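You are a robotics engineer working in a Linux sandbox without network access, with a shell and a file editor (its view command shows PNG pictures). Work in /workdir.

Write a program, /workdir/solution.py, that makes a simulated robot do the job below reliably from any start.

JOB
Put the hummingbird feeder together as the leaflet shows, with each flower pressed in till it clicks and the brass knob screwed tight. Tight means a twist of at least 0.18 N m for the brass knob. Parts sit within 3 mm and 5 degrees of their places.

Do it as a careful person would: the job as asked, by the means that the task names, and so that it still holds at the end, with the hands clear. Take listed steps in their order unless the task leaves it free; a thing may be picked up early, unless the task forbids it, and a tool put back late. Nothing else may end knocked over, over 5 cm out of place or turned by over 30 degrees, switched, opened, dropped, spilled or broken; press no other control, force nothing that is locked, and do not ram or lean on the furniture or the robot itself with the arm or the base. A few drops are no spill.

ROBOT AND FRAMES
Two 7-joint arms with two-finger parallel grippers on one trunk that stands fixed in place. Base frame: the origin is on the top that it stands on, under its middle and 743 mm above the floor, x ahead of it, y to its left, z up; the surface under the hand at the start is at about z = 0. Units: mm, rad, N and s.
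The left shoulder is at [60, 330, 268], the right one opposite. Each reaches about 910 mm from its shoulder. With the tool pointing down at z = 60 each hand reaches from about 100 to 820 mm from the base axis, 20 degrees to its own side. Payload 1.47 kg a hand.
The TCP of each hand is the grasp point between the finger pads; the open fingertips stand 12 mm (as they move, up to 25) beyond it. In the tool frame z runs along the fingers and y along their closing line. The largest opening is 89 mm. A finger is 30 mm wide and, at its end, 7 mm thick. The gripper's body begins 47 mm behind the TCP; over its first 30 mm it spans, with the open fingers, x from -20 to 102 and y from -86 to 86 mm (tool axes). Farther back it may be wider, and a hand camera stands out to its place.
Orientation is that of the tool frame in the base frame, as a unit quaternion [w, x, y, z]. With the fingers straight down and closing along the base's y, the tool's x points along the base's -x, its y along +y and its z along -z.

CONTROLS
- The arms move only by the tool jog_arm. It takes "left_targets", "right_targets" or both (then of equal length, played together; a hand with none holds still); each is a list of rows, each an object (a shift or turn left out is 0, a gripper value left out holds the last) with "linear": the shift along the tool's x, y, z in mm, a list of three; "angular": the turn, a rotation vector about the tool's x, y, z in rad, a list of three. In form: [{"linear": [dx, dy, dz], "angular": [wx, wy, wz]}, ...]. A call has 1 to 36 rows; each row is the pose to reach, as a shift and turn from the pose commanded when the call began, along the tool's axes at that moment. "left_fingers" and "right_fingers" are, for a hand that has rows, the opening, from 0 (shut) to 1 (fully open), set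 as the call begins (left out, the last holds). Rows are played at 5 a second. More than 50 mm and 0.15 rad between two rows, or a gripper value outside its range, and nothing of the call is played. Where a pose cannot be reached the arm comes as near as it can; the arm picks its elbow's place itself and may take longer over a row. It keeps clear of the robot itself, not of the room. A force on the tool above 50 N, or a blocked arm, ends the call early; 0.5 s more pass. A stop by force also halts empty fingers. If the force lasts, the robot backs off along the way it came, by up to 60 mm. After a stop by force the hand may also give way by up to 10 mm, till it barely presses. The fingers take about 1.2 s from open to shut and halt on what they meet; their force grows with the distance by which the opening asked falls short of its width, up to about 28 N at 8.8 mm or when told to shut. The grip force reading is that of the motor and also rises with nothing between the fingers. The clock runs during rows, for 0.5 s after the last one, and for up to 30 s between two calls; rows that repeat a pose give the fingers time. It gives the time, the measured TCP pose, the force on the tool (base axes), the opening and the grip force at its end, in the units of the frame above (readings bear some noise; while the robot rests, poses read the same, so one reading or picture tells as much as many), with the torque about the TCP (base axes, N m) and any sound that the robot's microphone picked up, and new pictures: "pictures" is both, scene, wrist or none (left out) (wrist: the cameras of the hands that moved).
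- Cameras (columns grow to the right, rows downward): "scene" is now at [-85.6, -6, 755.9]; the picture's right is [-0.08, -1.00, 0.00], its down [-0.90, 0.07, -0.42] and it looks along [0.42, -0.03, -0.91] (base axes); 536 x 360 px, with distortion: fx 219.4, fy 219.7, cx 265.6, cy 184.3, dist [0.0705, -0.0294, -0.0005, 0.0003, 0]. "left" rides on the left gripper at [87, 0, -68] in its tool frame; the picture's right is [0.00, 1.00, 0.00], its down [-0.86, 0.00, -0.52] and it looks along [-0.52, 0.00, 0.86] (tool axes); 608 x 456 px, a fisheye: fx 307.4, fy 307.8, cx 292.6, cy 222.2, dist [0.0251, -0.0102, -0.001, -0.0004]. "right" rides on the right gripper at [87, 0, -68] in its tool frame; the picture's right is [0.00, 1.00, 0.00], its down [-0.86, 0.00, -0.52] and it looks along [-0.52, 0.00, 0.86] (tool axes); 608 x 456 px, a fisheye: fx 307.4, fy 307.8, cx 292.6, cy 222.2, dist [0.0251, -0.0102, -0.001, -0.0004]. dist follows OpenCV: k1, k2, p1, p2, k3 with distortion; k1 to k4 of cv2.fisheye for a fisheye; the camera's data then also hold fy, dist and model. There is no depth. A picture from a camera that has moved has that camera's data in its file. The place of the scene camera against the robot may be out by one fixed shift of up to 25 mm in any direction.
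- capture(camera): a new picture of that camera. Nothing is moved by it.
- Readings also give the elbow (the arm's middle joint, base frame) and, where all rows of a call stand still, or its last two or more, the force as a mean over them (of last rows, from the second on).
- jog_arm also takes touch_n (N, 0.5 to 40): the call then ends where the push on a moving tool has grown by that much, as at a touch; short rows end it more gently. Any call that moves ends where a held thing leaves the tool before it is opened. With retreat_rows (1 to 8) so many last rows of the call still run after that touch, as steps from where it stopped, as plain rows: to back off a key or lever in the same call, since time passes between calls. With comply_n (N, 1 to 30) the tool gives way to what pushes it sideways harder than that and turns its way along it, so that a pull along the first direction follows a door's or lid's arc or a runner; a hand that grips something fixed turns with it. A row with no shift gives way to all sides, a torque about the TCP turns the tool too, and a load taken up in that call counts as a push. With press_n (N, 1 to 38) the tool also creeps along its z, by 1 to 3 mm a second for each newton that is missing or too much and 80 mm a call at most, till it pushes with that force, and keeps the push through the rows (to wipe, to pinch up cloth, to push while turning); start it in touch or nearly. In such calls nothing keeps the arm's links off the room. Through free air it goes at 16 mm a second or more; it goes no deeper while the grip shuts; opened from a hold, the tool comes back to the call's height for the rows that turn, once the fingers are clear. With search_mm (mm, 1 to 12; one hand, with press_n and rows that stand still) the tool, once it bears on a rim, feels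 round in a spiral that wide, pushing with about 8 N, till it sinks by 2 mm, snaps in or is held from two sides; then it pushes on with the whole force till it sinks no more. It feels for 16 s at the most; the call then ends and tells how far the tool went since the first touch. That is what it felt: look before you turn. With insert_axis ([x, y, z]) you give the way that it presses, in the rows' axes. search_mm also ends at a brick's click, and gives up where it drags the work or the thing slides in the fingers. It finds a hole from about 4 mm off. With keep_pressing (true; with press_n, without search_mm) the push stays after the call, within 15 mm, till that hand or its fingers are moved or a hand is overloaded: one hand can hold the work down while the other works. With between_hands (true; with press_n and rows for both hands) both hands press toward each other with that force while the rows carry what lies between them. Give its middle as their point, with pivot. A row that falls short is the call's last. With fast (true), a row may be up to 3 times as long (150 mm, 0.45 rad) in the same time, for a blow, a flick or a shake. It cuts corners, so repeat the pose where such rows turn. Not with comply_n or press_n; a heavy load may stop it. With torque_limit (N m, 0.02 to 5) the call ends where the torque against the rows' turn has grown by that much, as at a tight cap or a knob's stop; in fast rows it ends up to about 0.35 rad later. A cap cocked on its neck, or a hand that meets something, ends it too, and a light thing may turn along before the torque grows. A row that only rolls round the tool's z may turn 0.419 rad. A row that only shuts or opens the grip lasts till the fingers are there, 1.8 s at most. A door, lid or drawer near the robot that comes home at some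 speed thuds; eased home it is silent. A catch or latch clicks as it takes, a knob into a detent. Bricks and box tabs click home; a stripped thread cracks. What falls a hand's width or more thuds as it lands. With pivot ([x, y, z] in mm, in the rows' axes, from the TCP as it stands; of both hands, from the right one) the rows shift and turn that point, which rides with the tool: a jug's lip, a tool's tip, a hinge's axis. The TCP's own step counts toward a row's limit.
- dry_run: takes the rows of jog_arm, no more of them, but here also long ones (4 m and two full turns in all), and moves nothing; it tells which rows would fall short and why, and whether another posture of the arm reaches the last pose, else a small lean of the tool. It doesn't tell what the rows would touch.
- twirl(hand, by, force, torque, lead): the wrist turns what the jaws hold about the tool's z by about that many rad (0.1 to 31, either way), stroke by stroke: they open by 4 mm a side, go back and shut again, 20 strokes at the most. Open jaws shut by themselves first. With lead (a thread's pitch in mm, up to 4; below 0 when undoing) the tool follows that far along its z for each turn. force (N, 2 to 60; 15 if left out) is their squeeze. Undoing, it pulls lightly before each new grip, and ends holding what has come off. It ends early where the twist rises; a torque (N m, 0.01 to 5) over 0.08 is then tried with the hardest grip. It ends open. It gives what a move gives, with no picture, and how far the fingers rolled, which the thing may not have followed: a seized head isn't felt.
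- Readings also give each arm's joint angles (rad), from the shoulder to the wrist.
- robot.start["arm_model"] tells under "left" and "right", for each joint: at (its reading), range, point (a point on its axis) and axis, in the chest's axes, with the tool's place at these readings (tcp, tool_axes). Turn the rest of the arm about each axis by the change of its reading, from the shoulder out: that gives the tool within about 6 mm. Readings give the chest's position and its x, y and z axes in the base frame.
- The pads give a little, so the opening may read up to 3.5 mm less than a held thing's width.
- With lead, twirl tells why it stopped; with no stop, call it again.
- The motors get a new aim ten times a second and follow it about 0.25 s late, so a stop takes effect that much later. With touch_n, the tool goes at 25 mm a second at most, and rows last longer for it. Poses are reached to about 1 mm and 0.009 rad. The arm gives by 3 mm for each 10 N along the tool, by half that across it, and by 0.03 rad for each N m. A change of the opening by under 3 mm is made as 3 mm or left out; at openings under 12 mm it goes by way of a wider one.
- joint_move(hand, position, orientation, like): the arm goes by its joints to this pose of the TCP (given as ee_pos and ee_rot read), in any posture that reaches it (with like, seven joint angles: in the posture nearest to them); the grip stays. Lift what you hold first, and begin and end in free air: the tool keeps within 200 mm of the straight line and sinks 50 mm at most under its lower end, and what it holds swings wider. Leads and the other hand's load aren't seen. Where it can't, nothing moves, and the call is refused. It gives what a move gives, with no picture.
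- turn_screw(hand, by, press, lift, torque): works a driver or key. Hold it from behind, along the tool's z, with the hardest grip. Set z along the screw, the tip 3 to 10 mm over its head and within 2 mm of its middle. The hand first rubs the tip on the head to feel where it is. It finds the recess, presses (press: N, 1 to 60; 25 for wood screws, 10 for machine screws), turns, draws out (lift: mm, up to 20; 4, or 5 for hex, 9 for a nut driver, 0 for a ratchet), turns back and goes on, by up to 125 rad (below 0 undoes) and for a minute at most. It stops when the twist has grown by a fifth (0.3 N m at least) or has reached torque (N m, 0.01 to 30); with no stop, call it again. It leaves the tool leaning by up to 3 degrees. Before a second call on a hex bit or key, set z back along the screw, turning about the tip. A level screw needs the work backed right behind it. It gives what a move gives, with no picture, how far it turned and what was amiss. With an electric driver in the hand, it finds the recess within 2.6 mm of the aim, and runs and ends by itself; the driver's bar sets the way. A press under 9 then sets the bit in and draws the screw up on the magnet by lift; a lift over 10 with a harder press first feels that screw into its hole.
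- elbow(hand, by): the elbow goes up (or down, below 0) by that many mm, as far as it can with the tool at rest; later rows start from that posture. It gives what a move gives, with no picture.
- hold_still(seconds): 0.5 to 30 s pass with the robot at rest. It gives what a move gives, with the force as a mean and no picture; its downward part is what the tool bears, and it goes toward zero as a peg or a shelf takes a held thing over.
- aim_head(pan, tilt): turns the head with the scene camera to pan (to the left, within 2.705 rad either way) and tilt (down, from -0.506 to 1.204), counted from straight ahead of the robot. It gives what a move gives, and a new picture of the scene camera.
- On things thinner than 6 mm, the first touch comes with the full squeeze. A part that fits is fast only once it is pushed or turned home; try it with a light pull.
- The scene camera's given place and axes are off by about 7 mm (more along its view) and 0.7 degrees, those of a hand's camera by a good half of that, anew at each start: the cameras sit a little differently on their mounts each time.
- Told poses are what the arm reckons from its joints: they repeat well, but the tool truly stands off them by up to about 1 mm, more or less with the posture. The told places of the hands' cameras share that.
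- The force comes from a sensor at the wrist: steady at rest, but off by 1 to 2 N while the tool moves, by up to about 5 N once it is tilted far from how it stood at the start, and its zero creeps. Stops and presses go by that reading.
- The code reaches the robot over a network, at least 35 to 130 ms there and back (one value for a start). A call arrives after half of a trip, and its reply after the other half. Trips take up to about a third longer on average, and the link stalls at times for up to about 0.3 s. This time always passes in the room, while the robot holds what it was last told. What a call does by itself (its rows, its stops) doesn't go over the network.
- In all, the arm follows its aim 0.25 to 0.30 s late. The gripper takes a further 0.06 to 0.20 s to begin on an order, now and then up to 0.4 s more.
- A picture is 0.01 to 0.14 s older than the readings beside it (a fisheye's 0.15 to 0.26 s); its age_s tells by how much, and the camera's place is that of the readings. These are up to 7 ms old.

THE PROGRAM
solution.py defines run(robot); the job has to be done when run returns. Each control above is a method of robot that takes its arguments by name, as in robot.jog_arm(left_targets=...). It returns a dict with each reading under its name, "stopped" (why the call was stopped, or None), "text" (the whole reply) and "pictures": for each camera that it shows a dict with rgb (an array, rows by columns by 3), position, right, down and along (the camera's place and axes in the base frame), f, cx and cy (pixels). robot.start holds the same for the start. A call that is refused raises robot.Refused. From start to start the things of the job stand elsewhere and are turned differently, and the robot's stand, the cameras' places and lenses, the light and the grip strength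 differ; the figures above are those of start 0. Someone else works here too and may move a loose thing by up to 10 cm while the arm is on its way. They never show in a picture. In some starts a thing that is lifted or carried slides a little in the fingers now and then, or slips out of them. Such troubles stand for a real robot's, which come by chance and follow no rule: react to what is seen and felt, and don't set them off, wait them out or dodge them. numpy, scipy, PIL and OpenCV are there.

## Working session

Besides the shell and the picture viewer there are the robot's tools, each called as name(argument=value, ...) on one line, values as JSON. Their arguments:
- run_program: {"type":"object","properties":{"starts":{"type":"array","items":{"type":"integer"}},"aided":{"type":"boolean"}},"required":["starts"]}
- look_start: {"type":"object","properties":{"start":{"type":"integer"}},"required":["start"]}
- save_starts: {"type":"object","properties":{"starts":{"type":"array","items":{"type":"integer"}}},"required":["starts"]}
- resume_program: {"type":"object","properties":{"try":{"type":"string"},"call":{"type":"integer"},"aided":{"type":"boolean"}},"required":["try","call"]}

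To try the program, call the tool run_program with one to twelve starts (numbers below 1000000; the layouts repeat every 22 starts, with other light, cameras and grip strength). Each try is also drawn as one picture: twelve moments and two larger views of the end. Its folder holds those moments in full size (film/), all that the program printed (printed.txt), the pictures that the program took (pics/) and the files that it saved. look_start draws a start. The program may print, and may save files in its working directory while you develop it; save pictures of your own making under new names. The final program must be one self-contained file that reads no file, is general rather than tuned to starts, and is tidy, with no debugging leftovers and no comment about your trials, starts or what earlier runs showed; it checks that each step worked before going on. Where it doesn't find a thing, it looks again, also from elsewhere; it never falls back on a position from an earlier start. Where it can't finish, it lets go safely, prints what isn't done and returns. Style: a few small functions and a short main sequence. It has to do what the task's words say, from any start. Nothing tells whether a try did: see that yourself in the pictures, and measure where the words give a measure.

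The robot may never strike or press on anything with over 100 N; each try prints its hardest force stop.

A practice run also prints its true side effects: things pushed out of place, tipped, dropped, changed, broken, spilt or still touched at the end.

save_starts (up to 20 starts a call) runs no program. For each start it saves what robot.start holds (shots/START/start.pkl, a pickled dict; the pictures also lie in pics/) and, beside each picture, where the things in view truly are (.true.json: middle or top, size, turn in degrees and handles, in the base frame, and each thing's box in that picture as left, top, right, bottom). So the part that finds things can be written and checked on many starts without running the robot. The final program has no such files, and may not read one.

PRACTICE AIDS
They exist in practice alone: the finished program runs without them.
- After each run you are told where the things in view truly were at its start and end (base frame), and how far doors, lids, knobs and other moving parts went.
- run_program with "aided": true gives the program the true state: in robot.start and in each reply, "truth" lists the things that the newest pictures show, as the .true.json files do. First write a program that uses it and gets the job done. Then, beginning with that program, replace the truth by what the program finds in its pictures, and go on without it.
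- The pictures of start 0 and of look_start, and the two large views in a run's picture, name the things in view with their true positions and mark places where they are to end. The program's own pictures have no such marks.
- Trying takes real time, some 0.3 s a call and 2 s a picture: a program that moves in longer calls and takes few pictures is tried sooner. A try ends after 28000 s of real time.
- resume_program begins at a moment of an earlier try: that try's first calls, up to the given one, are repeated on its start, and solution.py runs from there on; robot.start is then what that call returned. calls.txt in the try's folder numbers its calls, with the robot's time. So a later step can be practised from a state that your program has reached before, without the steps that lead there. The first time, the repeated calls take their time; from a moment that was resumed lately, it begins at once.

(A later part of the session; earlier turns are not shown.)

```bash
cd /workdir; cat src/b2_fit.py src/b3_find.py
```

```text
# ---------------------------------------------------------------- fitting shapes to pictures

SCATTER = np.vstack([np.zeros(6), 2 * qmc.Halton(6, scramble=False).random(240)[1:] - 1])
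ROUNDS = ((1, 2.5), (0.45, 1.5), (0.2, 0.8), (0.08, 0.3))
FINGER_EDGES = ([(-13, 44.4, 11.3), (13, 44.4, 11.3)], [(-14.5, 44.4, 10), (-14.5, 44.4, -22)],
                [(14.3, 46.5, 11.7), (14.3, 51.5, 11.7)], [(14.3, 52, 10), (14.3, 53.3, -25)])


def pieces_of(points):
    return np.stack([points[:-1], points[1:]], 1)


def find_mount(views):
    """Where the camera truly sits on the hand, from the outline of the open fingers."""
    half = np.vstack([pieces_of(np.linspace(*ends, 12)) for ends in FINGER_EDGES])
    fingers, view = np.vstack([half, half * (1, -1, 1)]), views[0]
    edges, shift = np.mean([v.edges for v in views], 0), np.zeros(3)
    for reach, sigma in ((12, 6), (6, 3), (3, 2), (1.5, 1)):
        tries, field = shift + reach * SCATTER[:, :3], blur(edges, sigma)
        total, weight = view.match(field, view.from_tool(fingers - tries[:, None, None]))
        shift = tries[np.argmax(total / weight)]

    def misfit(mount):
        moved, turn = fingers - mount[:3], mount[3:]
        total, weight = view.match(field, view.from_tool(moved - np.cross(turn, moved))[None])[:, 0]
        return 100 * turn @ turn - total / weight

    simplex = np.append(shift, (0, 0, 0)) + np.eye(7, 6) * np.repeat((0.7, 0.006), 3)
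    return optimize.fmin(misfit, simplex[-1], initial_simplex=simplex, xtol=0.01, disp=False)


def outline(kind, eye):
    """The rims and contours that show from `eye`, as short lines in the shape's own axes."""
    here, beside = kind.mesh, np.roll(kind.mesh, -1, 1)
    normal = unit(np.cross(beside[1:] - here[:-1], here[1:] - beside[:-1]))
    facing = ((eye - (here[1:] + beside[:-1]) / 2) * normal).sum(-1) > 0
    rim = (facing[1:] != facing[:-1]) | facing[1:] & ((normal[1:] * normal[:-1]).sum(-1) < 0.4)
    contours = np.stack([here[:-1], here[1:]], 2)[facing != np.roll(facing, 1, 1)]
    circle = level(np.linspace(0, 2 * PI, 41))
    pieces = np.vstack([np.stack([here[1:-1], beside[1:-1]], 2)[rim],
                        *(pieces_of(np.linspace(a, b, 2 + int(length(b - a) / 2))) for a, b in contours),
                        *(pieces_of(raised(r * circle, z - kind.grip)) for z, r in kind.rings)])
    middle = pieces.mean(1, keepdims=True)
    sight = middle + unit(eye - middle) * np.geomspace(2, 120, 24)[:, None]
    return pieces[~kind.contains(sight).any(1)]


def likeness(kind, poses, views, fields):
    """How well the views show that shape at each of these poses, which lie close together."""
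    axes, sums = thing_axes(poses), 0
    for view, field in zip(views, fields):
        pieces = outline(kind, (view.eye - poses[0, :3]) @ axes[0])
        placed = poses[:, None, :3] + pieces.reshape(-1, 3) @ axes.transpose(0, 2, 1)
        total, weight = view.match(field, placed.reshape(len(poses), -1, 2, 3))
        if kind is FLOWER and unit(view.eye - poses[0, :3]) @ axes[0, :, 2] > 0.2:
            red_eye = view.sample(view.tint, poses[None, :, :3] + 3.2 * axes[..., 2])[0, :, 0]
            total += weight * np.clip(red_eye - 0.36, -0.12, 0.08)
        sums = sums + np.array([total, weight])
    return sums[0] / (sums[1] + 15)


def fit(guesses, views, reach):
    """The best fit within `reach` (for each number of a pose) of the guesses, and its likeness."""
    for share, sigma in ROUNDS:
        fields = [blur(view.edges * view.free[..., None], sigma) for view in views]
        results = []
        for guess in guesses:
            tries = guess.pose + share * np.array(reach) * SCATTER[:, (0, 1, 4, 3, 5, 2)]
            scores = likeness(guess.kind, tries, views, fields)
            results.append((Thing(guess.kind, tries[scores.argmax()]), scores.max()))
        results.sort(key=lambda result: -result[1])
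        guesses = [thing for thing, _ in results[:2 + len(results) // 4]]
    return results[0]


def ways_to_lie(kind, place, floor=0.0):
    """Guesses for a thing that rests about there."""
    spins = turns(round(kind.period / 0.6), kind.period) if kind.period else [0]
    return [Thing(kind, np.array([*place[:2], floor + kind.rest_height(tilt), heading, tilt, spin]))
            for tilt in np.radians(kind.rests)
            for heading in turns(12 if 0 < tilt < PI else 1) for spin in spins]


# ---------------------------------------------------------------- finding things on the table

CELL = 4
GRID = np.mgrid[-40:960:CELL, -860:861:CELL, 0:1].reshape(3, 250, -1).transpose(1, 2, 0)
# The red pictures on the leaflet: middle (to the right, up the sheet), half width, half height.
LEAFLET_REDS = ((150, 69, 37, 37), (50, 98, 37, 21), (-52, 33, 50, 25), (-152, 77, 31, 16),
                (148, 222, 33, 17), (-52, 202, 21, 18))


def blend(views, points, measure):
    """What the views together show at these points; the near ones count most."""
    sums = 0
    for view in views:
        seen = view.sample(np.dstack([measure(view) * view.free, view.free]), points)
        sums = sums + seen * (400 / length(points - view.eye))[..., None] ** 4
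    return sums[..., 0] / (sums[..., 1] + 0.03)


def disc_mean(image, inner, outer):
    reach = int(outer / CELL)
    radius = CELL * np.hypot(*np.mgrid[-reach:reach + 1, -reach:reach + 1])
    disc = np.float32((radius >= inner) & (radius <= outer))
    return cv2.filter2D(image, -1, disc / disc.sum())


def patches(views, colour, radius, height, ground="table"):
    """Places of round patches of one colour on another, the clearest first."""
    points = GRID + height * UP
    own = blend(views, points, lambda view: view.colour(colour))
    around = disc_mean(blend(views, points, lambda view: view.colour(ground)), radius, radius + 45)
    clear = disc_mean(own, 0, radius) - disc_mean(own, 1.3 * radius, 1.3 * radius + 12)
    clear *= np.clip(3 * around - 0.3, 0, 1)
    peaks = (clear > 0.12) & (clear == ndimage.maximum_filter(clear, int(3 * radius / CELL)))
    return points[peaks][np.argsort(-clear[peaks])]


def best_views(views, place):
    ring = (place + 25 * level(turns(8)))[None]
    return sorted(views, key=lambda v: length(v.eye - place) * (3 - 2 * v.sample(v.free, ring).mean()))[:3]


def find_leaflet(views):
    right, up = np.mgrid[-200:201:12, 10:250:12].reshape(2, -1)
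    red = np.any([np.hypot((right - a) / w, (up - b) / h) < 1 for a, b, w, h in LEAFLET_REDS], 0)
    sheet = np.column_stack([-0.454 * up, right, 0.891 * up])
    tries = [Leaflet(disc * (1, 1, 0) + 31 * level(facing) - 150 * level(facing + PI / 2), facing)
             for disc in patches(views, "red", 37, 61)[:8] for facing in turns(48)]
    for reach in (25, 10, 4, 0) if tries else ():
        points = np.array([leaflet.foot + sheet @ leaflet.axes.T for leaflet in tries])
        seen = blend(views, points, lambda view: np.clip(3 * view.tint[..., 0] - 0.2, 0, 1))
        scores = seen[:, red].mean(1) - 2 * seen[:, ~red].mean(1)
        best = tries[scores.argmax()]
        tries = [Leaflet(best.foot + (x, y, 0), best.facing + turn / 200)
                 for x, y, turn in reach * SCATTER[:, :3]]
    return best if tries and scores.max() > 0.3 else None


def kinds_at(place, views, colour):
    """The kinds that a patch of that colour may be; the knob's yellow is redder than a flower's."""
    if colour != "yellow":
        return [kind for kind in KINDS if kind.colour == colour]
    disc = place[:3] + np.array([3, 6, 9, 12])[:, None, None] * level(turns(12))
    red, yellow = np.vstack([view.sample(view.tint * view.free[..., None], disc) for view in views]).T
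    clear = yellow >= 0.7 * np.percentile(abs(yellow), 90)
    redness = np.median(red[clear]) / max(np.median(yellow[clear]), 0.6) if clear.any() else 0
    return [kind for kind, fits in ((FLOWER, redness < 0.225), (KNOB, redness > 0.175)) if fits]


def recognise(kinds, place, views, floor=0.0, reach=8):
    """The thing of one of these kinds that rests about there, and its likeness. In doubt it is
    taken to be upright, and a flower rather than the knob."""
    results = [fit(list(guesses), views, (reach, reach, 0, 0.25, 0, 0.3)) for kind in kinds
               for _, guesses in groupby(ways_to_lie(kind, place, floor), lambda guess: guess.upright)]
    return max(results, key=lambda r: r[1] + 0.16 * r[0].upright + 0.1 * (r[0].kind is FLOWER))


def find(views, colour, count, known):
    """Up to `count` things of one colour that stand on the table, other than the known ones,
    each with its likeness."""
    radius, top = next(kind for kind in KINDS if kind.colour == colour).bulk[0]
    found = []
    for place in patches(views, colour, min(radius, 80), min(top, 30) * 0.75):
        if len(found) < count and all(apart(place, thing.pose) > 0.6 * thing.kind.bulk[0][0] + 14
                                      for thing in known + [t for t, _ in found]):
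            near = best_views(views, place)
            thing, score = recognise(kinds_at(place, near, colour), place, near, reach=6 + radius / 10)
            if score > 0.17:
                found.append((thing, score))
    return found


def read_ports(cover, views):
    """The cover's turn, and for each port whether it shows a flower and whether it shows at all."""
    ports = cover.pose[:3] * (1, 1, 0) + PORT_RADIUS * level(cover.pose[5] - PI / 6 + turns(720))
    petals = raised(ports[:, None] + 9 * level(turns(12)), FLOWER_TOP)
    seen = blend(views, petals, lambda view: view.free).mean(1)
    filled = blend(views, petals, lambda view: view.colour("yellow")).mean(1) > 0.3 * seen
    circle = pieces_of(level(np.linspace(0, 2 * PI, 25)))
    eye, hole = raised(4.3 * circle, FLOWER_TOP), raised(4.8 * circle, COVER_PLATE)
    pieces = ports[:, None, None] + np.where(filled[:, None, None, None], eye, hole)
    clear = sum(view.match(blur(view.edges * view.free[..., None], 1), pieces)[0] for view in views)
    best = np.argmax(clear.reshape(6, -1).sum(0))
    return cover.pose[5] - PI / 6 + turns(720)[best], filled[best::120], seen[best::120] > 0.5
```

```bash
cd /workdir; cat src/c_arm.py src/d_bench.py
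```

```text
# ---------------------------------------------------------------- the arms

WRIST_REACH = (118, 639)
WRIST_BACK = 1.47       # how far the hand may bend back from the forearm
SWING_RADII = ((0, 900), (0, 610), (0, 520), (0, 680), (0, 730), (0, 780), (270, 560), (0, 400),
               (380, 400), (250, 300))
NEVER = 1000            # cost of what cannot be done
MAST = [box((0, 0, 90), (72, 28, 20)), post((0, 0), 48, 0, 80), post((-10, 0), 38, 0, 800)]


def hand_balls(opening):
    """Balls (x, y, z, radius) in tool axes that fill the fingers, the hand and its camera."""
    y, tip = opening / 2, fingertip(opening)
    half = [(x, y + r, tip - back, r) for x in (-11.5, -4, 4, 11.5)
            for back, r in ((3.5, 3.5), (13, 4), (23, 4.5), (34, 5))]
    half += [(0, y + 8, tip - 28, 8), (0, y + 12, tip - 48, 14), (0, y + 27, -62, 16),
             (0, 28, -70, 24), (0, 20, -115, 38)]
    middle = [(0, 0, -70, 24), (90, 0, -72, 24), (60, 0, -105, 14), (-42, 0, -105, 22),
              (0, 0, -165, 45), (0, 0, -215, 45), (0, 0, -255, 48)]
    return np.vstack([half, np.array(half) * (1, -1, 1, 1), middle])


def steps_between(poses, step, turn):
    """How many rows a stretch takes, given evenly spaced poses along it."""
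    change = np.diff(poses, axis=0) * (len(poses) - 1)
    return int(np.ceil(max(length(change[:, :3]).max() / step, length(change[:, 3:]).max() / turn)))


def line(start, goal, step):
    goal = np.array(goal, float)
    goal[3] = start[3] + wrap(goal[3] - start[3])
    return list(np.linspace(start, goal, max(steps_between([start, goal], step, 0.13), 1) + 1)[1:])


def corners(joints):
    """Those of these postures between which the joints may simply turn at an even rate."""
    found = [0]
    for last in range(2, len(joints)):
        stretch = joints[found[-1]:last + 1]
        if abs(stretch - np.linspace(stretch[0], stretch[-1], len(stretch))).max() > 0.022:
            found.append(last - 1)
    return [*found[1:], len(joints) - 1]


class Arm:
    """One arm with its hand. Polar poses are (radius, bearing, z, yaw from the bearing, lean)."""

    def __init__(self, robot, name, side):
        self.robot, self.name, self.side = robot, name, side
        self.shoulder = np.array([60.0, 330 * side, 268])
        self.reading = robot.start
        self.mount = None
        self.grip = None
        self.clicked = False
        self.elbow_room = 500

    @property
    def pose(self):
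        turn = Rotation.from_quat(np.roll(self.reading[self.name + "_ee_rot"], -1))
        yaw, pitch, _ = turn.as_euler("ZYX")
        return np.array([*self.reading[self.name + "_ee_pos"], yaw, -pitch])

    @property
    def opening(self):
        return self.reading[self.name + "_width"]

    @property
    def joints(self):
        return self.reading[self.name + "_joint angles"]

    @property
    def solids(self):
        pose = self.pose
        hand = np.array([(0, 0, -30), (60, 0, -80), (0, 0, -110), (0, 0, -180), (0, 0, -240)])
        centres = np.vstack([pose[:3] + hand @ tool_axes(pose).T, self.posture(pose[None])[0][0]])
        return [balls(centres, 75)]

    def to_polar(self, pose):
        x, y = np.moveaxis(pose[..., :2] - self.shoulder[:2], -1, 0)
        bearing = np.arctan2(y, x)
        return np.stack([np.hypot(x, y), bearing, pose[..., 2], wrap(pose[..., 3] - bearing),
                         pose[..., 4]], -1)

    def from_polar(self, polar):
        pose = np.array(polar, float)
        pose[..., 3] += pose[..., 1]
        pose[..., :2] = (self.shoulder + pose[..., :1] * level(pose[..., 1]))[..., :2]
        return pose

    def wound_polar(self):
        """The present polar pose, with the yaw counted the way the wrist is really wound."""
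        polar, wrist = self.to_polar(self.pose), self.side * self.joints[6]
        polar[3] = wrist + wrap(polar[3] - wrist)
        return polar

    def posture(self, poses):
        """With the elbow on top: points from the wrist to the elbow and, roughly, the joint angles."""
        along = tool_axes(poses)[..., 2]
        flange = poses[:, :3] - self.shoulder - 247 * along
        out = unit(flange * (1, 1, 0))
        wrist = flange - 76 * unit(out - along * (out * along).sum(-1, keepdims=True))
        span, way = length(wrist)[:, None], unit(wrist)
        ahead = np.clip((span ** 2 + 298 ** 2 - 351 ** 2) / (2 * span), -298, 298)
        elbow = ahead * way + np.sqrt(298 ** 2 - ahead ** 2) * unit(np.cross(np.cross(out, UP), way))
        upper, fore, hand = (np.arctan2(-v[:, 2], (v * out).sum(-1)) for v in (elbow, wrist - elbow, along))
        bearing, joints = np.arctan2(out[:, 1], out[:, 0]), np.zeros((7, len(poses)))
        joints[[0, 6]] = -self.side * bearing, self.side * (poses[:, 3] - bearing)
        joints[[1, 3, 5]] = upper + 1.39, fore - upper + 0.4, hand - fore - 0.22
        return self.shoulder + np.linspace(wrist, elbow, 6, axis=1), joints.T

    def gaps(self, poses, shape, solids):
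        """The room left at each pose: in reach, before a straight wrist turns over, beside the elbow,
        over the table and to each solid."""
        forearm, joints = self.posture(poses)
        span = length(forearm[:, 0] - self.shoulder)
        spare = np.min([span - WRIST_REACH[0], WRIST_REACH[1] - span, 100 * (joints[:, 5] + WRIST_BACK)], 0)
        hand = poses[:, None, :3] + shape[:, :3] @ tool_axes(poses).transpose(0, 2, 1)
        points, radii = np.hstack([hand, forearm[:, :4]]), np.append(shape[:, 3], 4 * [55])
        elbow = self.side * forearm[:, -1, 1] + 60 + 80 * np.cos(self.to_polar(poses)[:, 1])
        aside = abs(np.sin(self.to_polar(poses)[:, 3:]).prod(1))
        gaps = [np.where(spare < 0, spare, 8 + spare / 2),
                np.maximum(35 + 200 * np.maximum(joints[:, 5] - 0.55 * aside, -0.8 * aside), 8),
                np.maximum(20 + (self.elbow_room - elbow) / 5, 1),
                (points[..., 2] - radii)[:, radii > 20].min(1),
                (post(self.shoulder, 66, 0, 330)(hand) - shape[:, 3]).min(1)]
        across = self.shoulder * (1, -1, 1)
        for solid in (*solids, post(across, 66, 0, 330), post(across, 100, 200, 620)):
            if solid(poses[:, :3]).min() < 150 or solid(points[:, -10:]).min() < 100:
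                gaps.append((solid(points) - radii).min(1))
        return np.array(gaps)

    def route(self, goal, shape, solids, berths):
        """Poses that go up, swing round the shoulder and come down, clear of the solids and,
        where that is easy, of the berths. A load stays low for as long as it can."""
        start, goal, options = self.wound_polar(), self.to_polar(goal), []
        low = (0.75, 0.5, 0) if self.grip else (0,)
        for height, radii, share in product((90, 160, 230, 300, 360), SWING_RADII, low):
            up, over = np.clip([start, goal], (radii[0], -9, height, -9, -9), (radii[1], 9, 999, 9, 9))
            up[4], over[4] = (lean if lean < 0.8 else 0.2 for lean in (up[4], over[4]))
            vias = [up, up + share * (over - up) * (1, 1, 0, 1, 1), over]
            rows = [self.from_polar(start)]
            for a, b in zip([start, *vias], [*vias, goal]):
                count = steps_between(self.from_polar(np.linspace(a, b, 9)), 32 if self.grip else 45, 0.135)
                rows.extend(self.from_polar(np.linspace(a, b, count + 1)[1:]))
            fine = np.linspace(rows, [*rows[1:], rows[-1]], 2, endpoint=False, axis=1).reshape(-1, 5)
            gaps = np.vstack([self.gaps(fine, shape, solids), np.maximum(self.gaps(fine, shape, berths), 5)])
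            wanted = np.min([gaps[:, end, None] + 0.15 * length(fine[:, :3] - fine[end, :3]) - 2
                             for end in (0, -1)], 0)
            lack = np.maximum(np.minimum(wanted, 25) - gaps, 0)
            cost = len(rows) - 10 * share + (lack * np.interp(gaps, (-5, 0, 10), (50, 6, 1))).max(1).sum()
            options.append((cost, rows))
            if not lack.any():
                break
        cost, rows = min(options, key=lambda option: option[0])
        return rows if cost < NEVER else []

    def rows(self, poses):
        back = Rotation.from_quat(np.roll(self.reading[self.name + "_ee_rot"], -1)).inv()
        return {self.name + "_targets": [
            {"linear": back.apply(pose[:3] - self.reading[self.name + "_ee_pos"]).tolist(),
             "angular": (back * Rotation.from_matrix(tool_axes(pose))).as_rotvec().tolist()}
            for pose in poses]}

    def reaches(self, poses):
        """Whether the robot says that it can go through these poses."""
        return "fall short" not in self.robot.dry_run(**self.rows(poses))["text"]

    def note(self, reading, may_stop=False):
        """Take in what a move reports; tells whether it stopped early."""
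        self.reading, stopped = reading, reading["stopped"]
        self.clicked |= bool(re.search("heard.*(snap|click)", reading["text"]))
        if self.grip and self.opening < (4 if self.grip.rough else self.grip.kind.width - 5):
            kind, self.grip = self.grip.kind, None
            raise Trouble(f"the {kind.name} slipped out of the fingers")
        if stopped and not may_stop and "held thing left" not in stopped:
            raise Trouble(stopped)
        return bool(stopped)

    def play(self, poses, opening=None, **options):
        """Go through the poses. Only a move with options may stop early; tells whether it did."""
        fingers = {} if opening is None else {self.name + "_fingers": min(opening / OPEN, 1)}
        if fingers and len(poses) > 1:
            poses = [*poses, *[poses[-1]] * (int(abs(opening - self.opening) / 13) + 2 - len(poses))]
        calls = (self.robot.jog_arm(**self.rows(poses[first:first + 36]), **fingers, **options)
                 for first in range(0, len(poses), 36))
        return any(self.note(reading, bool(options)) for reading in calls)

    def follow(self, route):
        """Go along a route by the joints, so that the elbow stays on top."""
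        joints, done = self.posture(np.array(route))[1], 0
        righting = np.linspace(self.joints, joints[0], 2 + int(abs(self.joints[2]) / 0.35))[1:-1]
        for corner, like in [(0, like) for like in righting] + [(i, joints[i]) for i in corners(joints)]:
            pose = route[corner]
            turn = np.roll(Rotation.from_matrix(tool_axes(pose)).as_quat(), 1)
            try:
                self.note(self.robot.joint_move(hand=self.name, position=pose[:3].tolist(),
                                                orientation=turn.tolist(), like=like.tolist()))
            except self.robot.Refused:
                self.play(route[done:corner + 1])
            if length(self.pose[:3] - pose[:3]) > 10:
                raise Trouble(f"the {self.name} hand did not get where it was sent")
            done = corner
        self.note(self.robot.hold_still(seconds=0.5))

    def roll(self, by):
        rows = [{"angular": [0, 0, float(angle)]} for angle in np.linspace(0, by, 9)[1:]]
        self.note(self.robot.jog_arm(**{self.name + "_targets": rows}))

    def move(self, goal, opening=None):
        self.play(line(self.pose, goal, 35) + [goal], opening)

    def feel(self, goal, step, force=3):
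        """Go straight toward the goal, `step` a row; tells whether something was touched."""
        return self.play(line(self.pose, goal, step), touch_n=force)

    def press(self, force, **options):
        """Push straight down; with a search, tells whether a hole was found."""
        if abs(self.pose[4]) > 0.05:
            options["insert_axis"] = (-UP @ tool_axes(self.pose)).tolist()
        return self.play([self.pose] * (2 if "search_mm" in options else 6), press_n=force, **options)

    def fingers(self, opening):
        self.play([self.pose], opening)

    def look(self):
        picture = self.robot.capture(camera=self.name)["pictures"][self.name]
        return View(picture, self.pose, self.opening, np.zeros(6) if self.mount is None else self.mount)


# ---------------------------------------------------------------- what is known of the table

STEPS = (MOAT, BASIN, COVER, *6 * [FLOWER], KNOB)
# Polar poses of the left arm from which the table is looked over; the right arm's are mirrored.
LOOKOUTS = ((560, -0.45, 310, 0, 0.6), (410, -1.1, 305, 0.3, 0), (420, -0.6, 305, 0.3, 0.1),
            (380, 0.15, 305, 0, 0.5), (230, 0.35, 305, 0.9, 0.45), (330, 0.8, 305, 0, 0.5))
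TRAVEL_HEIGHT = 305
SURE = 0.28             # likeness from which a thing counts as seen


class Bench:
    def __init__(self, robot):
        self.arms = [Arm(robot, "left", 1), Arm(robot, "right", -1)]
        self.leaflet = None
        self.loose = []
        self.feeder = []
        self.tried = []
        self.clicks = 0
        self.tight = False
        self.span = (0, 0)
        self.surveys = 0
        self.stale = True

    @property
    def to_do(self):
        return () if self.tight else STEPS[max(len(self.feeder) - 1, 0):]

    @property
    def top(self):
        """The uppermost part on the rod."""
        return self.feeder[:4][-1]

    def other(self, arm):
        return self.arms[arm is self.arms[0]]

    def walls(self, points):
        """Beyond the shoulders and the outermost things, a wall may stand."""
        right, left = min(self.span[0], -395), max(self.span[1], 395)
        return 160 + np.minimum(points[..., 1] - right, left - points[..., 1])

    def solids(self, but=()):
        things = [thing for thing in self.loose + self.feeder if thing not in but]
        leaflet = [self.leaflet.solid] if self.leaflet else []
        return [*MAST, self.walls, *leaflet, *(solid for thing in things for solid in thing.solids)]

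    def in_the_open(self, arm, polars):
        """Those of these poses that are in reach and well clear of the walls."""
        poses = arm.from_polar(polars)
        return poses[arm.gaps(poses, hand_balls(OPEN), [lambda p: self.walls(p) - 30]).min(0) > 0]

    def route(self, arm, goal, opening=None):
        shape = arm.grip.shape if arm.grip else hand_balls(opening or arm.opening)
        berths = [post(foot.pose, 130, 100, ROD_TOP - 15) for foot in self.feeder[:1] if arm.grip]
        return arm.route(goal, shape, self.solids() + self.other(arm).solids, berths)

    def travel(self, arm, goal, opening=None):
        route = self.route(arm, goal, opening)
        if not route:
            raise Trouble(f"the {arm.name} hand has no clear way")
        if opening and abs(opening - arm.opening) > 2:
            arm.fingers(opening)
        arm.follow(route)

    def draw_back(self, arm):
        """Take the hand into free air: straight up or, where something overhangs, along the fingers."""
        lifted = raised(arm.pose, 12)
        ways = [np.array([way(lifted, by) for by in (20, 40, 55)]) for way in (raised, backed)]
        room = [min(arm.gaps(way, hand_balls(arm.opening), self.solids()).min(), 5) for way in ways]
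        arm.play([lifted, *ways[np.argmax(room)]])

    def park(self, arm, places):
        """Take the arm to its own side, well away from these places."""
        bearings = arm.side * np.arange(0.15, 1.6, 0.2)
        poses = self.in_the_open(arm, list(product((460, 380, 300, 220), bearings, [TRAVEL_HEIGHT], [0], [0.3])))
        hands, elbows = (np.min([apart(points, place) for place in places], 0)
                         for points in (poses, arm.posture(poses)[0][:, -1]))
        crowding = np.maximum(430 - hands, 0) + np.maximum(260 - elbows, 0)
        best = poses[np.argmin(crowding + 0.2 * length(poses[:, :3] - arm.pose[:3]))]
        if length(best[:3] - arm.pose[:3]) > 10:
            self.travel(arm, best)

    def look_round(self, arm):
        """Pictures of the arm's half of the table; from other poses each time."""
        self.park(self.other(arm), [(200, 0)])
        change = (0, 0.12, 0, -0.5, -0.1) * np.sin(2 * self.surveys * np.ones(5))
        views = []
        for pose in self.in_the_open(arm, (LOOKOUTS + change) * (1, arm.side, 1, arm.side, 1)):
            self.travel(arm, pose, OPEN)
            views.append(arm.look())
        if arm.mount is None:
            arm.mount = find_mount(views)
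            for view in views:
                view.set_mount(arm.mount)
        return views

    def survey(self):
        """Look the whole table over and find everything anew."""
        for arm in self.arms:
            if arm.pose[2] < TRAVEL_HEIGHT - 10 and not self.surveys:
                arm.move(raised(arm.pose, TRAVEL_HEIGHT - arm.pose[2]))
        views = [view for arm in self.arms for view in self.look_round(arm)]
        self.surveys += 1
        self.leaflet = find_leaflet(views) or self.leaflet
        if not self.leaflet:
            raise Trouble("the leaflet was not found")
        for view in views:
            view.hide(self.leaflet.corners)
        self.find_feeder(views)
        self.loose = []
        for colour in ("red", "green", "copper", "yellow", "wood"):
            count = sum(kind.colour == colour for kind in (HOLDER, *self.to_do))
            for thing, score in find(views, colour, count, self.feeder + self.loose):
                self.loose.append(thing)
                if score > SURE:
                    self.span = min(self.span[0], thing.pose[1]), max(self.span[1], thing.pose[1])
        for arm in self.arms:
            arm.elbow_room = max(500, 380 + abs(self.span[arm.side > 0]))
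        self.stale = len(self.loose) <= len(self.to_do) and self.surveys < 2

    def find_feeder(self, views):
        if len(self.feeder) < 3:
            places = [foot.pose[:3] for foot, _ in find(views, "stone", 1, [])]
        else:
            places = patches(views, self.top.kind.colour, 75, self.top.kind.seat + 10)[:2]
        for place in [thing.pose[:3].copy() for thing in self.feeder[:1]] + list(places):
            self.feeder = self.feeder or ways_to_lie(FOOT, place)
            if self.check_feeder(best_views(views, place), place):
                return
        raise Trouble("the feeder was not found")

    def check_feeder(self, views, place):
        """Note exactly where the feeder stands and what sits on it; tells whether it is about there."""
        top, score = recognise([self.top.kind], place, views, self.top.kind.seat)
        if len(self.feeder) < 4:
            added, clear = recognise(self.to_do[:1], place, views, self.to_do[0].seat)
            if clear > SURE:
                self.feeder.append(added)
                top, score = added, clear
        if top.kind is not COVER:
            rod, clear = recognise([ROD], top.pose, views, ROD.seat, reach=6)
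            if clear > 1.5 * SURE:
                top.pose[:2], score = rod.pose[:2], clear
        if score < 0.7 * SURE:
            return False
        for thing in self.feeder[:4]:
            thing.pose[:2] = top.pose[:2]
        if top.kind is COVER:
            before = self.filled
            self.top.pose[5], filled, seen = read_ports(self.top, views)
            self.feeder[4:] = [Thing(FLOWER, np.append(port, (0, 0, 0)))
                               for port in self.ports[np.where(seen, filled, before)]]
        return True

    @property
    def ports(self):
        """The grip points of flowers that sit in the cover."""
        around = PORT_RADIUS * level(self.top.pose[5] + turns(6))
        return raised(self.top.pose[:3] * (1, 1, 0) + around, FLOWER.seat + FLOWER.grip)

    @property
    def filled(self):
        return np.array([any(apart(port, f.pose) < 25 for f in self.feeder[4:]) for port in self.ports])

    def seats(self, kind):
        """Where the grip point of the next thing of that kind may end."""
        if kind is FLOWER:
            return self.ports[~self.filled]
        return raised(self.top.pose[None, :3] * (1, 1, 0), kind.seat + kind.grip)
```

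```bash
cd /workdir; cat src/e_plan.py src/f_task.py
```

```text
# ---------------------------------------------------------------- choosing how to hold a thing

PLAY = 12               # how much wider than a thing the fingers open
LOOK_BACK = 70          # how far short of a grip the hand stops to look
YAWS = np.linspace(-2.5, 2.5, 41)
LEANS = (0, 0.25, 0.5, 0.62, 0.72, -0.25, -0.45)
DRY_RUNS = 70           # how many poses are tried out for one plan
AWKWARD = 120           # cost from which a thing is rather laid down on the way


@dataclass(eq=False)
class Grip:
    arm: Arm
    kind: Kind
    pose: np.ndarray        # the tool's pose as it takes the thing
    offset: np.ndarray      # the thing's grip point in tool axes
    righted: float          # the tool's lean at which the thing stands upright
    rough: bool             # taken anyhow, only to be laid down again
    cost: float

    @property
    def shape(self):
        """Balls in tool axes that fill the hand and what it holds."""
        radius = self.kind.bulk[0][0]
        centres = np.vstack([(radius - 13) * level(turns(16)), 0 * UP]) + (13 - self.kind.grip) * UP
        centres = centres @ tool_axes([0, 0, 0, 0, self.righted]) + self.offset
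        return np.vstack([np.column_stack([centres, np.full(17, 15)]), hand_balls(self.kind.width)])


def effort(arm, poses, shape, solids, slant):
    """How tight and awkward each pose is, come to from above or (slant) along the fingers."""
    ways = [backed(poses, by) if slant else raised(poses, by) for by in (0, 25, 50, 75)]
    gaps = arm.gaps(np.vstack(ways), shape, solids).reshape(-1, 4, len(poses)).min(1)
    yaw, lean = abs(arm.to_polar(poses)[:, 3:]).T
    blocked = (gaps[0] < 0) | (gaps[1] < 25) | (gaps.min(0) < -1.5) | (yaw > 2.75)
    twist = yaw ** 2 * (1 + 4 * lean) + 100 * (np.sin(yaw) * lean) ** 2
    return (np.clip(16 - gaps, 0, 16) ** 2).sum(0) / 8 + twist + NEVER * blocked


def hold_points(thing, lean, righted):
    """(offset, cost) for places in the hand where the grip point may go, so that the fingertips'
    lower corners stay clear. A tipped thing may also be taken with a corner of the fingers."""
    kind, x = thing.kind, np.arange(-10.0, 10.5)
    stances = [] if thing.upright else [(lean, thing.pose[2] - thing.floor - 1.2)]
    stances += [(righted, kind.bite + thing.tipped)] if abs(righted) < 0.8 else []
    bites = np.min([(room - 15 * abs(np.sin(a)) - x * np.sin(a)) / np.cos(a) for a, room in stances], 0)
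    best = np.argmax(bites - 0.03 * x ** 2 - NEVER * (abs(x) > 8))
    choice = [(x[best], bites[best], 0)]
    choice += [(x[i], 6, 60) for i in (0, -1) if thing.tipped and bites[i] > 7]
    return [(np.array([x, 0, fingertip(kind.width) - bite]), cost + 4 * max(min(kind.bite, 7) - bite, 0))
            for x, bite, cost in choice]


def ways_to_take(arm, thing):
    """All grips that fit the thing, whatever stands around it."""
    kind, (heading, tilt), yaws = thing.kind, thing.pose[3:5], arm.to_polar(thing.pose)[1] + YAWS
    if thing.tipped:
        ways = [([heading + PI * (side < 0)], lean, lean + side * tilt)
                for side in (1, -1) for lean in (*LEANS, 1)]
    else:
        ways = [(yaws, lean, lean + tilt) for lean in (LEANS if thing.upright else [-0.25])]
    found = [Grip(arm, kind, tool_at(thing.pose[:3], offset, yaw, lean), offset, righted, False, cost)
             for some_yaws, lean, righted in ways
             for offset, cost in hold_points(thing, lean, righted) for yaw in some_yaws]
    if not thing.upright:
        middle, offset = thing.middle, 19 * UP
        found += [Grip(arm, kind, raised(tool_at(middle, offset, yaw, lean), 5 * abs(lean)), offset, lean, True, 90)
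                  for yaw in yaws for lean in (*LEANS, -0.6, 1.05)]
    return found


def grips(bench, thing, solids):
    """The ways to take the thing, the easiest first; one that has been tried before costs more."""
    found = []
    for arm in bench.arms:
        ways = ways_to_take(arm, thing)
        poses = np.array([grip.pose for grip in ways])
        costs = effort(arm, poses, hand_balls(thing.kind.width + PLAY), solids, True) + 8 * abs(poses[:, 4])
        for old in bench.tried:
            costs += 25 * (length((poses - old.pose) * (1, 1, 1, 60, 150)) < 30)
        found += [replace(grip, cost=grip.cost + cost) for grip, cost in zip(ways, costs) if cost < NEVER]
    return sorted(found, key=lambda grip: grip.cost)


def fittings(bench, grip, but):
    """(cost, tool pose) for the ways to put a thing that is held like this into the feeder."""
    arm, kind = grip.arm, grip.kind
    if grip.rough or abs(grip.righted) > (0.05 if kind in (MOAT, KNOB) else 0.8):
        return []
    poses = np.array([tool_at(seat, grip.offset, arm.to_polar(np.append(seat, (0, 0)))[1] + yaw, grip.righted)
                      for seat in bench.seats(kind) for yaw in YAWS[::2]])
    solids = bench.solids(but + ([] if kind is FLOWER else bench.feeder[:4]))
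    costs = effort(arm, raised(poses, 2), hand_balls(kind.width + 10), solids, False)
    costs += 25 * abs(grip.righted) + (abs(apart(poses, arm.shoulder) - 400) / 100) ** 2
    return [(costs[i], poses[i]) for i in np.argsort(costs)[:6] if costs[i] < NEVER]


def direct_plans(bench, thing, but):
    """(cost, grip, goal) for taking the thing straight to its seat, the best first."""
    plans, known = [], {}
    for grip in grips(bench, thing, bench.solids(but)):
        key = (grip.arm, grip.righted, *grip.offset)
        if key not in known:
            known[key] = fittings(bench, grip, but)
        plans += [(grip.cost + cost, grip, goal) for cost, goal in known[key]]
        if len(plans) > 150:
            break
    return sorted(plans, key=lambda plan: plan[0])


def free_spots(bench, thing):
    """Places between the shoulders where the thing could be laid down, the roomiest first."""
    spots = np.mgrid[170:561:15, -290:291:15, 10:11].reshape(3, -1).T.astype(float)
    solids = bench.solids([thing]) + [post(arm.shoulder, 130, 0, 330) for arm in bench.arms]
    room = np.min([solid(spots) for solid in solids], 0) - thing.kind.bulk[0][0]
    room = np.minimum(room, apart(spots, bench.top.pose) - 110)
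    merit = np.minimum(room, 70) - 0.05 * apart(spots, (350, bench.top.pose[1] / 3))
    while (room > 15).any():
        spot = spots[np.argmax(np.where(room > 15, merit, -NEVER))]
        room[apart(spots, spot) < 70] = 0
        yield spot * (1, 1, 0)


def layings(thing, grip, spot, solids):
    """(cost, goal, thing as it will lie) for the ways to lay it down there. What lies on its back
    or side is turned toward upright as far as the hand can."""
    kind, arm, tilt, lean = thing.kind, grip.arm, thing.pose[4], grip.pose[4]
    height, yaws = (grip.pose[:3] + tool_axes(grip.pose) @ grip.offset)[2] - thing.floor, YAWS[::4]
    if tilt > 1.2 and not grip.rough:
        lean, yaws = np.clip(grip.righted, -0.45, 1.08), np.array([0, 2.6, -2.6])
        height = kind.rest_height(grip.righted - lean)
        tilt = max(rest for rest in np.radians(kind.rests[:2]) if rest < abs(grip.righted - lean) + 0.7)
        if abs(lean - grip.pose[4]) < 0.9:
            return []
    goals = np.array([tool_at(raised(spot, height), grip.offset, yaw, lean)
                      for yaw in arm.to_polar(np.append(spot, (0, 0)))[1] + yaws])
    costs = grip.cost + effort(arm, goals, hand_balls(kind.width + PLAY), solids, False)
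    headings = (goals[:, 3] + PI * (grip.righted < lean)) * (tilt > 0.2)
    return [(cost, goal, Thing(kind, np.array([*spot[:2], kind.rest_height(tilt), heading, tilt, 0])))
            for cost, goal, heading in zip(costs, goals, headings) if cost < NEVER]


def relay_plans(bench, thing, to_beat):
    """(grip, goal, thing as it will lie) for laying it down where, or so that, it is easier to take."""
    solids = bench.solids([thing])
    holds = grips(bench, thing, solids)
    for rough, spot in product((False, True), islice(free_spots(bench, thing), 10)):
        best = [grip for arm in bench.arms for grip in [g for g in holds if (g.arm, g.rough) == (arm, rough)][:8]]
        plans, useful = [(*laying, grip) for grip in best for laying in layings(thing, grip, spot, solids)], {}
        for cost, goal, laid, grip in sorted(plans, key=lambda plan: plan[0]):
            heading = laid.pose[3]
            if heading not in useful:
                useful[heading] = rough or thing.pose[4] > 1.2 or any(
                    plan[0] < to_beat for plan in direct_plans(bench, laid, [thing]))
            if useful[heading] and cost < to_beat:
                yield grip, goal, laid


def plan_for(bench, thing):
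    """The best plan that the arm can follow: a grip, a goal, and how the thing will lie if the goal
    is on the table. None if there is no such plan."""
    checked = {}

    def possible(arm, pose, before):
        key = (arm, *pose)
        if key not in checked:
            rows = bench.route(arm, before, thing.kind.width + PLAY) if len(checked) < DRY_RUNS else []
            checked[key] = bool(rows) and arm.reaches([*rows[3::3], before, pose])
        return checked[key]

    direct = direct_plans(bench, thing, [thing])
    easy = [(grip, goal, None) for cost, grip, goal in direct if cost < AWKWARD]
    hard = [(grip, goal, None) for cost, grip, goal in direct if cost >= AWKWARD]
    to_beat = min([cost for cost, *_ in direct if cost >= AWKWARD], default=NEVER) - 15
    for grip, goal, laid in chain(easy, relay_plans(bench, thing, to_beat), hard):
        if (grip.arm, *grip.pose) not in checked and len(checked) < DRY_RUNS:
            bench.park(bench.other(grip.arm), np.linspace(thing.pose[:3], goal[:3], 4))
        if (possible(grip.arm, grip.pose, backed(grip.pose, LOOK_BACK))
                and possible(grip.arm, goal, raised(goal, 60))):
            return grip, goal, laid
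    return None


def choose(bench, kind):
    """The easiest loose thing of that kind that can be taken, and the plan for it."""
    choice = [thing for thing in bench.loose if thing.kind is kind and bench.walls(thing.pose) > 80]
    for thing in sorted(choice, key=lambda t: (not t.upright, apart(t.pose, bench.top.pose))):
        plan = plan_for(bench, thing)
        if plan:
            return thing, *plan
    raise Trouble(f"no way to take the {kind.name} was found" if choice else f"no {kind.name} was found")


# ---------------------------------------------------------------- taking and laying down

SAG = 7                 # how far a load may have slid down in the fingers
PALM = 46.2             # from the TCP back to the gripper's body


def look_closely(bench, thing, views):
    """The loose thing as these close views show it; it may have rolled or been moved."""
    colour, others = thing.kind.colour, [t for t in bench.loose + bench.feeder if t is not thing]
    found = [recognise(kinds_at(thing.middle, views, colour), thing.pose, views, thing.floor)]
    if found[0][1] < 1.5 * SURE:
        found += find(views, colour, 1, others)
    seen, score = max(found, key=lambda result: result[1])
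    if score < SURE:
        raise Trouble(f"the {thing.kind.name} is not where it was")
    return seen


def side_view(bench, arm, thing):
    """A close view across a tipped thing, which shows the way that it points."""
    poses = np.array([backed([*thing.pose[:3], thing.pose[3] + turn, lean], LOOK_BACK + 25)
                      for turn in (-2, -1.3, 1.3, 2) for lean in (-0.3, 0, 0.5)])
    costs = effort(arm, poses, hand_balls(OPEN), bench.solids(), True)
    bench.travel(arm, poses[np.argmin(costs)], OPEN)
    return arm.look()


def approach(bench, thing, grip):
    """Bring the hand to just short of the thing and aim anew. Returns the thing as it is seen from
    there, or None if it lies so differently that it needs another plan."""
    views = [side_view(bench, grip.arm, thing)] if thing.tipped else []
    bench.travel(grip.arm, backed(grip.pose, LOOK_BACK), thing.kind.width + PLAY)
    seen = look_closely(bench, thing, views + [grip.arm.look()])
    bench.loose[bench.loose.index(thing)] = seen
    turn = wrap(seen.pose[3] - thing.pose[3]) * seen.tipped
    changes = apart(seen.pose, thing.pose) / 12, (seen.pose[4] - thing.pose[4]) / 0.2, turn / 0.3
    if seen.kind is not thing.kind or max(np.abs(changes)) > 1:
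        return None
    point = seen.pose[:3] + grip.pose[:3] + tool_axes(grip.pose) @ grip.offset - thing.pose[:3]
    grip.pose = tool_at(point, grip.offset, grip.pose[3] + turn, grip.pose[4])
    return seen


def take(bench, thing, grip):
    arm, kind = grip.arm, thing.kind
    bench.tried.append(grip)
    arm.move(backed(grip.pose, 50))
    if arm.feel(grip.pose, 4, force=4):
        if length(arm.pose[:3] - grip.pose[:3]) > 3:
            raise Trouble(f"the fingers met something on the way to the {kind.name}")
        arm.move(backed(arm.pose, 1.5))
    arm.fingers(0)
    if arm.opening < 5 or abs(arm.opening - kind.width) > 3 and not grip.rough:
        raise Trouble(f"the fingers missed the {kind.name}")
    grip.pose = arm.pose
    grip.offset = (thing.pose[:3] - arm.pose[:3]) @ tool_axes(arm.pose)
    grip.offset[1] = 0
    arm.grip = grip
    bench.loose.remove(thing)
    bench.draw_back(arm)


def let_go(arm):
    arm.grip = None
    arm.fingers(arm.opening + 10)


def lay_down(bench, arm, goal):
    bench.travel(arm, raised(goal, 40))
    if not arm.feel(raised(goal, 10), 4):
        arm.feel(raised(goal, -4), 1.5)
    let_go(arm)
    bench.draw_back(arm)


# ---------------------------------------------------------------- putting the feeder together

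def find_seat(bench, arm, goal):
    """Look at the feeder past the load; returns the goal as it has to be."""
    grip, kind, axes = arm.grip, arm.grip.kind, tool_axes(goal)
    seat, eye = goal[:3] + axes @ grip.offset, axes @ (CAMERA - grip.offset) + kind.grip * UP
    sides = np.array([0.82, -0.82, 1.25, -1.25, 1.7, -1.7])
    past = max(50, kind.bulk[0][0] + 22) * level(goal[3] + sides)
    beside = np.tile(raised(goal, ROD_TOP + 16 - kind.seat), (len(sides), 1))
    beside[:, :2] += (bench.top.pose[:3] - seat - past - (past - eye) * 30 / eye[2])[:, :2]
    costs = effort(arm, beside, grip.shape, bench.solids() + bench.other(arm).solids, False)
    costs += 10 * abs(sides) + np.maximum(130 + kind.bulk[0][0] - apart(beside, arm.shoulder), 0)
    bench.travel(arm, beside[np.argmin(costs)])
    view = arm.look()
    view.hide(view.from_tool(grip.offset) + kind.mesh[:, ::6].reshape(-1, 3))
    if not bench.check_feeder([view], bench.top.pose) or bench.to_do[0] is not kind:
        raise Trouble("the feeder is not as it was")
    return tool_at(min(bench.seats(kind), key=lambda other: apart(other, seat)), grip.offset, *goal[3:])


def lower(arm, height, slack, search):
    """Bring the tool down to within `slack` of that height, feeling for the hole wherever the
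    load catches; tells whether it got there."""
    for _ in range(4):
        if not arm.feel(raised(arm.pose, height - 6 - arm.pose[2]), 2):
            return False
        caught = arm.pose[2]
        if caught < height + slack:
            return True
        if not arm.press(10, search_mm=search) and arm.pose[2] > caught - 5:
            return False
        if arm.pose[2] < height + slack + SAG:
            return True
    return False


def insert(bench, arm, goal):
    """Set the load into its seat; returns the seat."""
    kind = arm.grip.kind
    entry = (COVER_PLATE if kind is FLOWER else ROD_TOP) - kind.seat
    for search in (4, 7):
        goal = find_seat(bench, arm, goal)
        above = raised(goal, arm.pose[2] - goal[2])
        arm.move(above)
        arm.move(raised(goal, entry + 12))
        if lower(arm, ROD_TOP - PALM if kind is MOAT else goal[2], 10 if kind is KNOB else 4, search):
            return goal[:3] + tool_axes(goal) @ arm.grip.offset
        if arm.feel(raised(arm.pose, above[2] - arm.pose[2]), 5, force=10):
            let_go(arm)
            break
    raise Trouble(f"the {kind.name} did not go into its seat")


def click_in(arm, seat):
    """Push the flower home with the shut fingertips; it has to click, or to be home already."""
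    yaw, lean = arm.pose[3:]
    edge = np.array([15 * np.sign(lean) * (abs(lean) > 0.1), 0, 0])
    home = tool_at(np.append(seat[:2], FLOWER_TOP), fingertip(0) * UP - edge, yaw, lean)
    arm.move(raised(home, 12), 0)
    if not arm.feel(raised(home, -4), 2) or arm.pose[2] > home[2] + 9:
        raise Trouble("the flower does not stand in its port")
    for force in (16, 24, 32):
        if not arm.clicked:
            arm.press(force)
    if not arm.clicked:
        arm.move(raised(home, 20))
        arm.feel(raised(home, -4), 1.5)
        if arm.pose[2] > home[2] + 2:
            raise Trouble("the flower does not click")
    arm.move(raised(arm.pose, 30))


def screw_tight(arm):
    """Turn the knob, a stroke at a time; tells whether the wrist came to feel the torque."""
    arm.grip = None
    for _ in range(25):
        stroke = float(max(arm.wound_polar()[3] + 1.5, 0.3))
        arm.note(arm.robot.twirl(hand=arm.name, by=stroke, force=25, torque=0.25, lead=1.25), True)
        if "rose to the torque asked for" in arm.reading["text"]:
            return True
        arm.roll(max(arm.wound_polar()[3] - 1.5, -3))
    return False


def look_back(bench, arm):
    """Draw the hand up and see how the feeder stands now; returns the view."""
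    arm.move(raised(arm.pose, ROD_TOP + 65 - arm.pose[2]), OPEN)
    view = arm.look()
    if not bench.check_feeder([view], bench.top.pose):
        raise Trouble("the feeder is not where it was")
    return view


def install(bench, arm, goal):
    kind, count, arm.clicked = arm.grip.kind, len(bench.feeder), False
    seat = insert(bench, arm, goal)
    tight = kind is KNOB and screw_tight(arm)
    let_go(arm)
    arm.move(raised(arm.pose, 26))
    if kind is FLOWER:
        click_in(arm, seat)
        bench.clicks += 1
    view = look_back(bench, arm)
    if kind is KNOB:
        knob, score = fit(ways_to_lie(KNOB, seat, KNOB.seat)[:1], [view], (1, 1, 7, 0, 0, 0))
        bench.tight = tight and score > SURE and knob.floor < KNOB.seat + 3
    if len(bench.feeder) == count and not bench.tight:
        raise Trouble(f"the {kind.name} is not home")


def press_flowers(bench):
    """Push on each flower in the cover, as one of them is not known to have clicked."""
    for port in np.flatnonzero(bench.filled):
        flower = Thing(FLOWER, np.append(bench.ports[port], (0, 0, 0)))
        grip = next(iter(grips(bench, flower, bench.solids(bench.feeder[4:]))), None)
        if not grip:
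            raise Trouble("a flower in the cover cannot be reached")
        bench.park(bench.other(grip.arm), [flower.pose])
        bench.travel(grip.arm, raised(grip.pose, 60), OPEN)
        look_back(bench, grip.arm)
        grip.arm.clicked = False
        click_in(grip.arm, bench.ports[port])
    bench.clicks = bench.filled.sum()


# ---------------------------------------------------------------- the main sequence

def advance(bench):
    """Take the next part and fit it, or lay it down where it is easier to take."""
    thing, grip, goal, laid = choose(bench, bench.to_do[0])
    thing = approach(bench, thing, grip)
    if not thing:
        return
    take(bench, thing, grip)
    if laid:
        lay_down(bench, grip.arm, goal)
        bench.loose.append(laid)
    else:
        install(bench, grip.arm, goal)


def free_hands(bench):
    """Put back what a hand still holds, and draw the hands clear."""
    for arm in bench.arms:
        if arm.grip:
            lay_down(bench, arm, arm.grip.pose)
        elif bench.stale and arm.pose[2] < ROD_TOP + 40:
            let_go(arm)
            bench.draw_back(arm)


def next_step(bench):
    free_hands(bench)
    if bench.stale:
        bench.survey()
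    elif len(bench.feeder[4:]) > bench.clicks:
        press_flowers(bench)
    else:
        advance(bench)


def withdraw(bench):
    free_hands(bench)
    for arm in bench.arms:
        bench.park(arm, [thing.pose for thing in bench.feeder] or [(200, 0)])


def attempt(step, bench, robot):
    try:
        step(bench)
    except (Trouble, robot.Refused) as trouble:
        print(f"A step failed: {trouble}.")
        bench.stale = True


def run(robot):
    bench = Bench(robot)
    for _ in range(60):
        if not bench.to_do or bench.surveys > 8:
            break
        attempt(next_step, bench, robot)
    attempt(withdraw, bench, robot)
    print("Not done: " + ", ".join(kind.name for kind in bench.to_do) if bench.to_do else "Done.")
```

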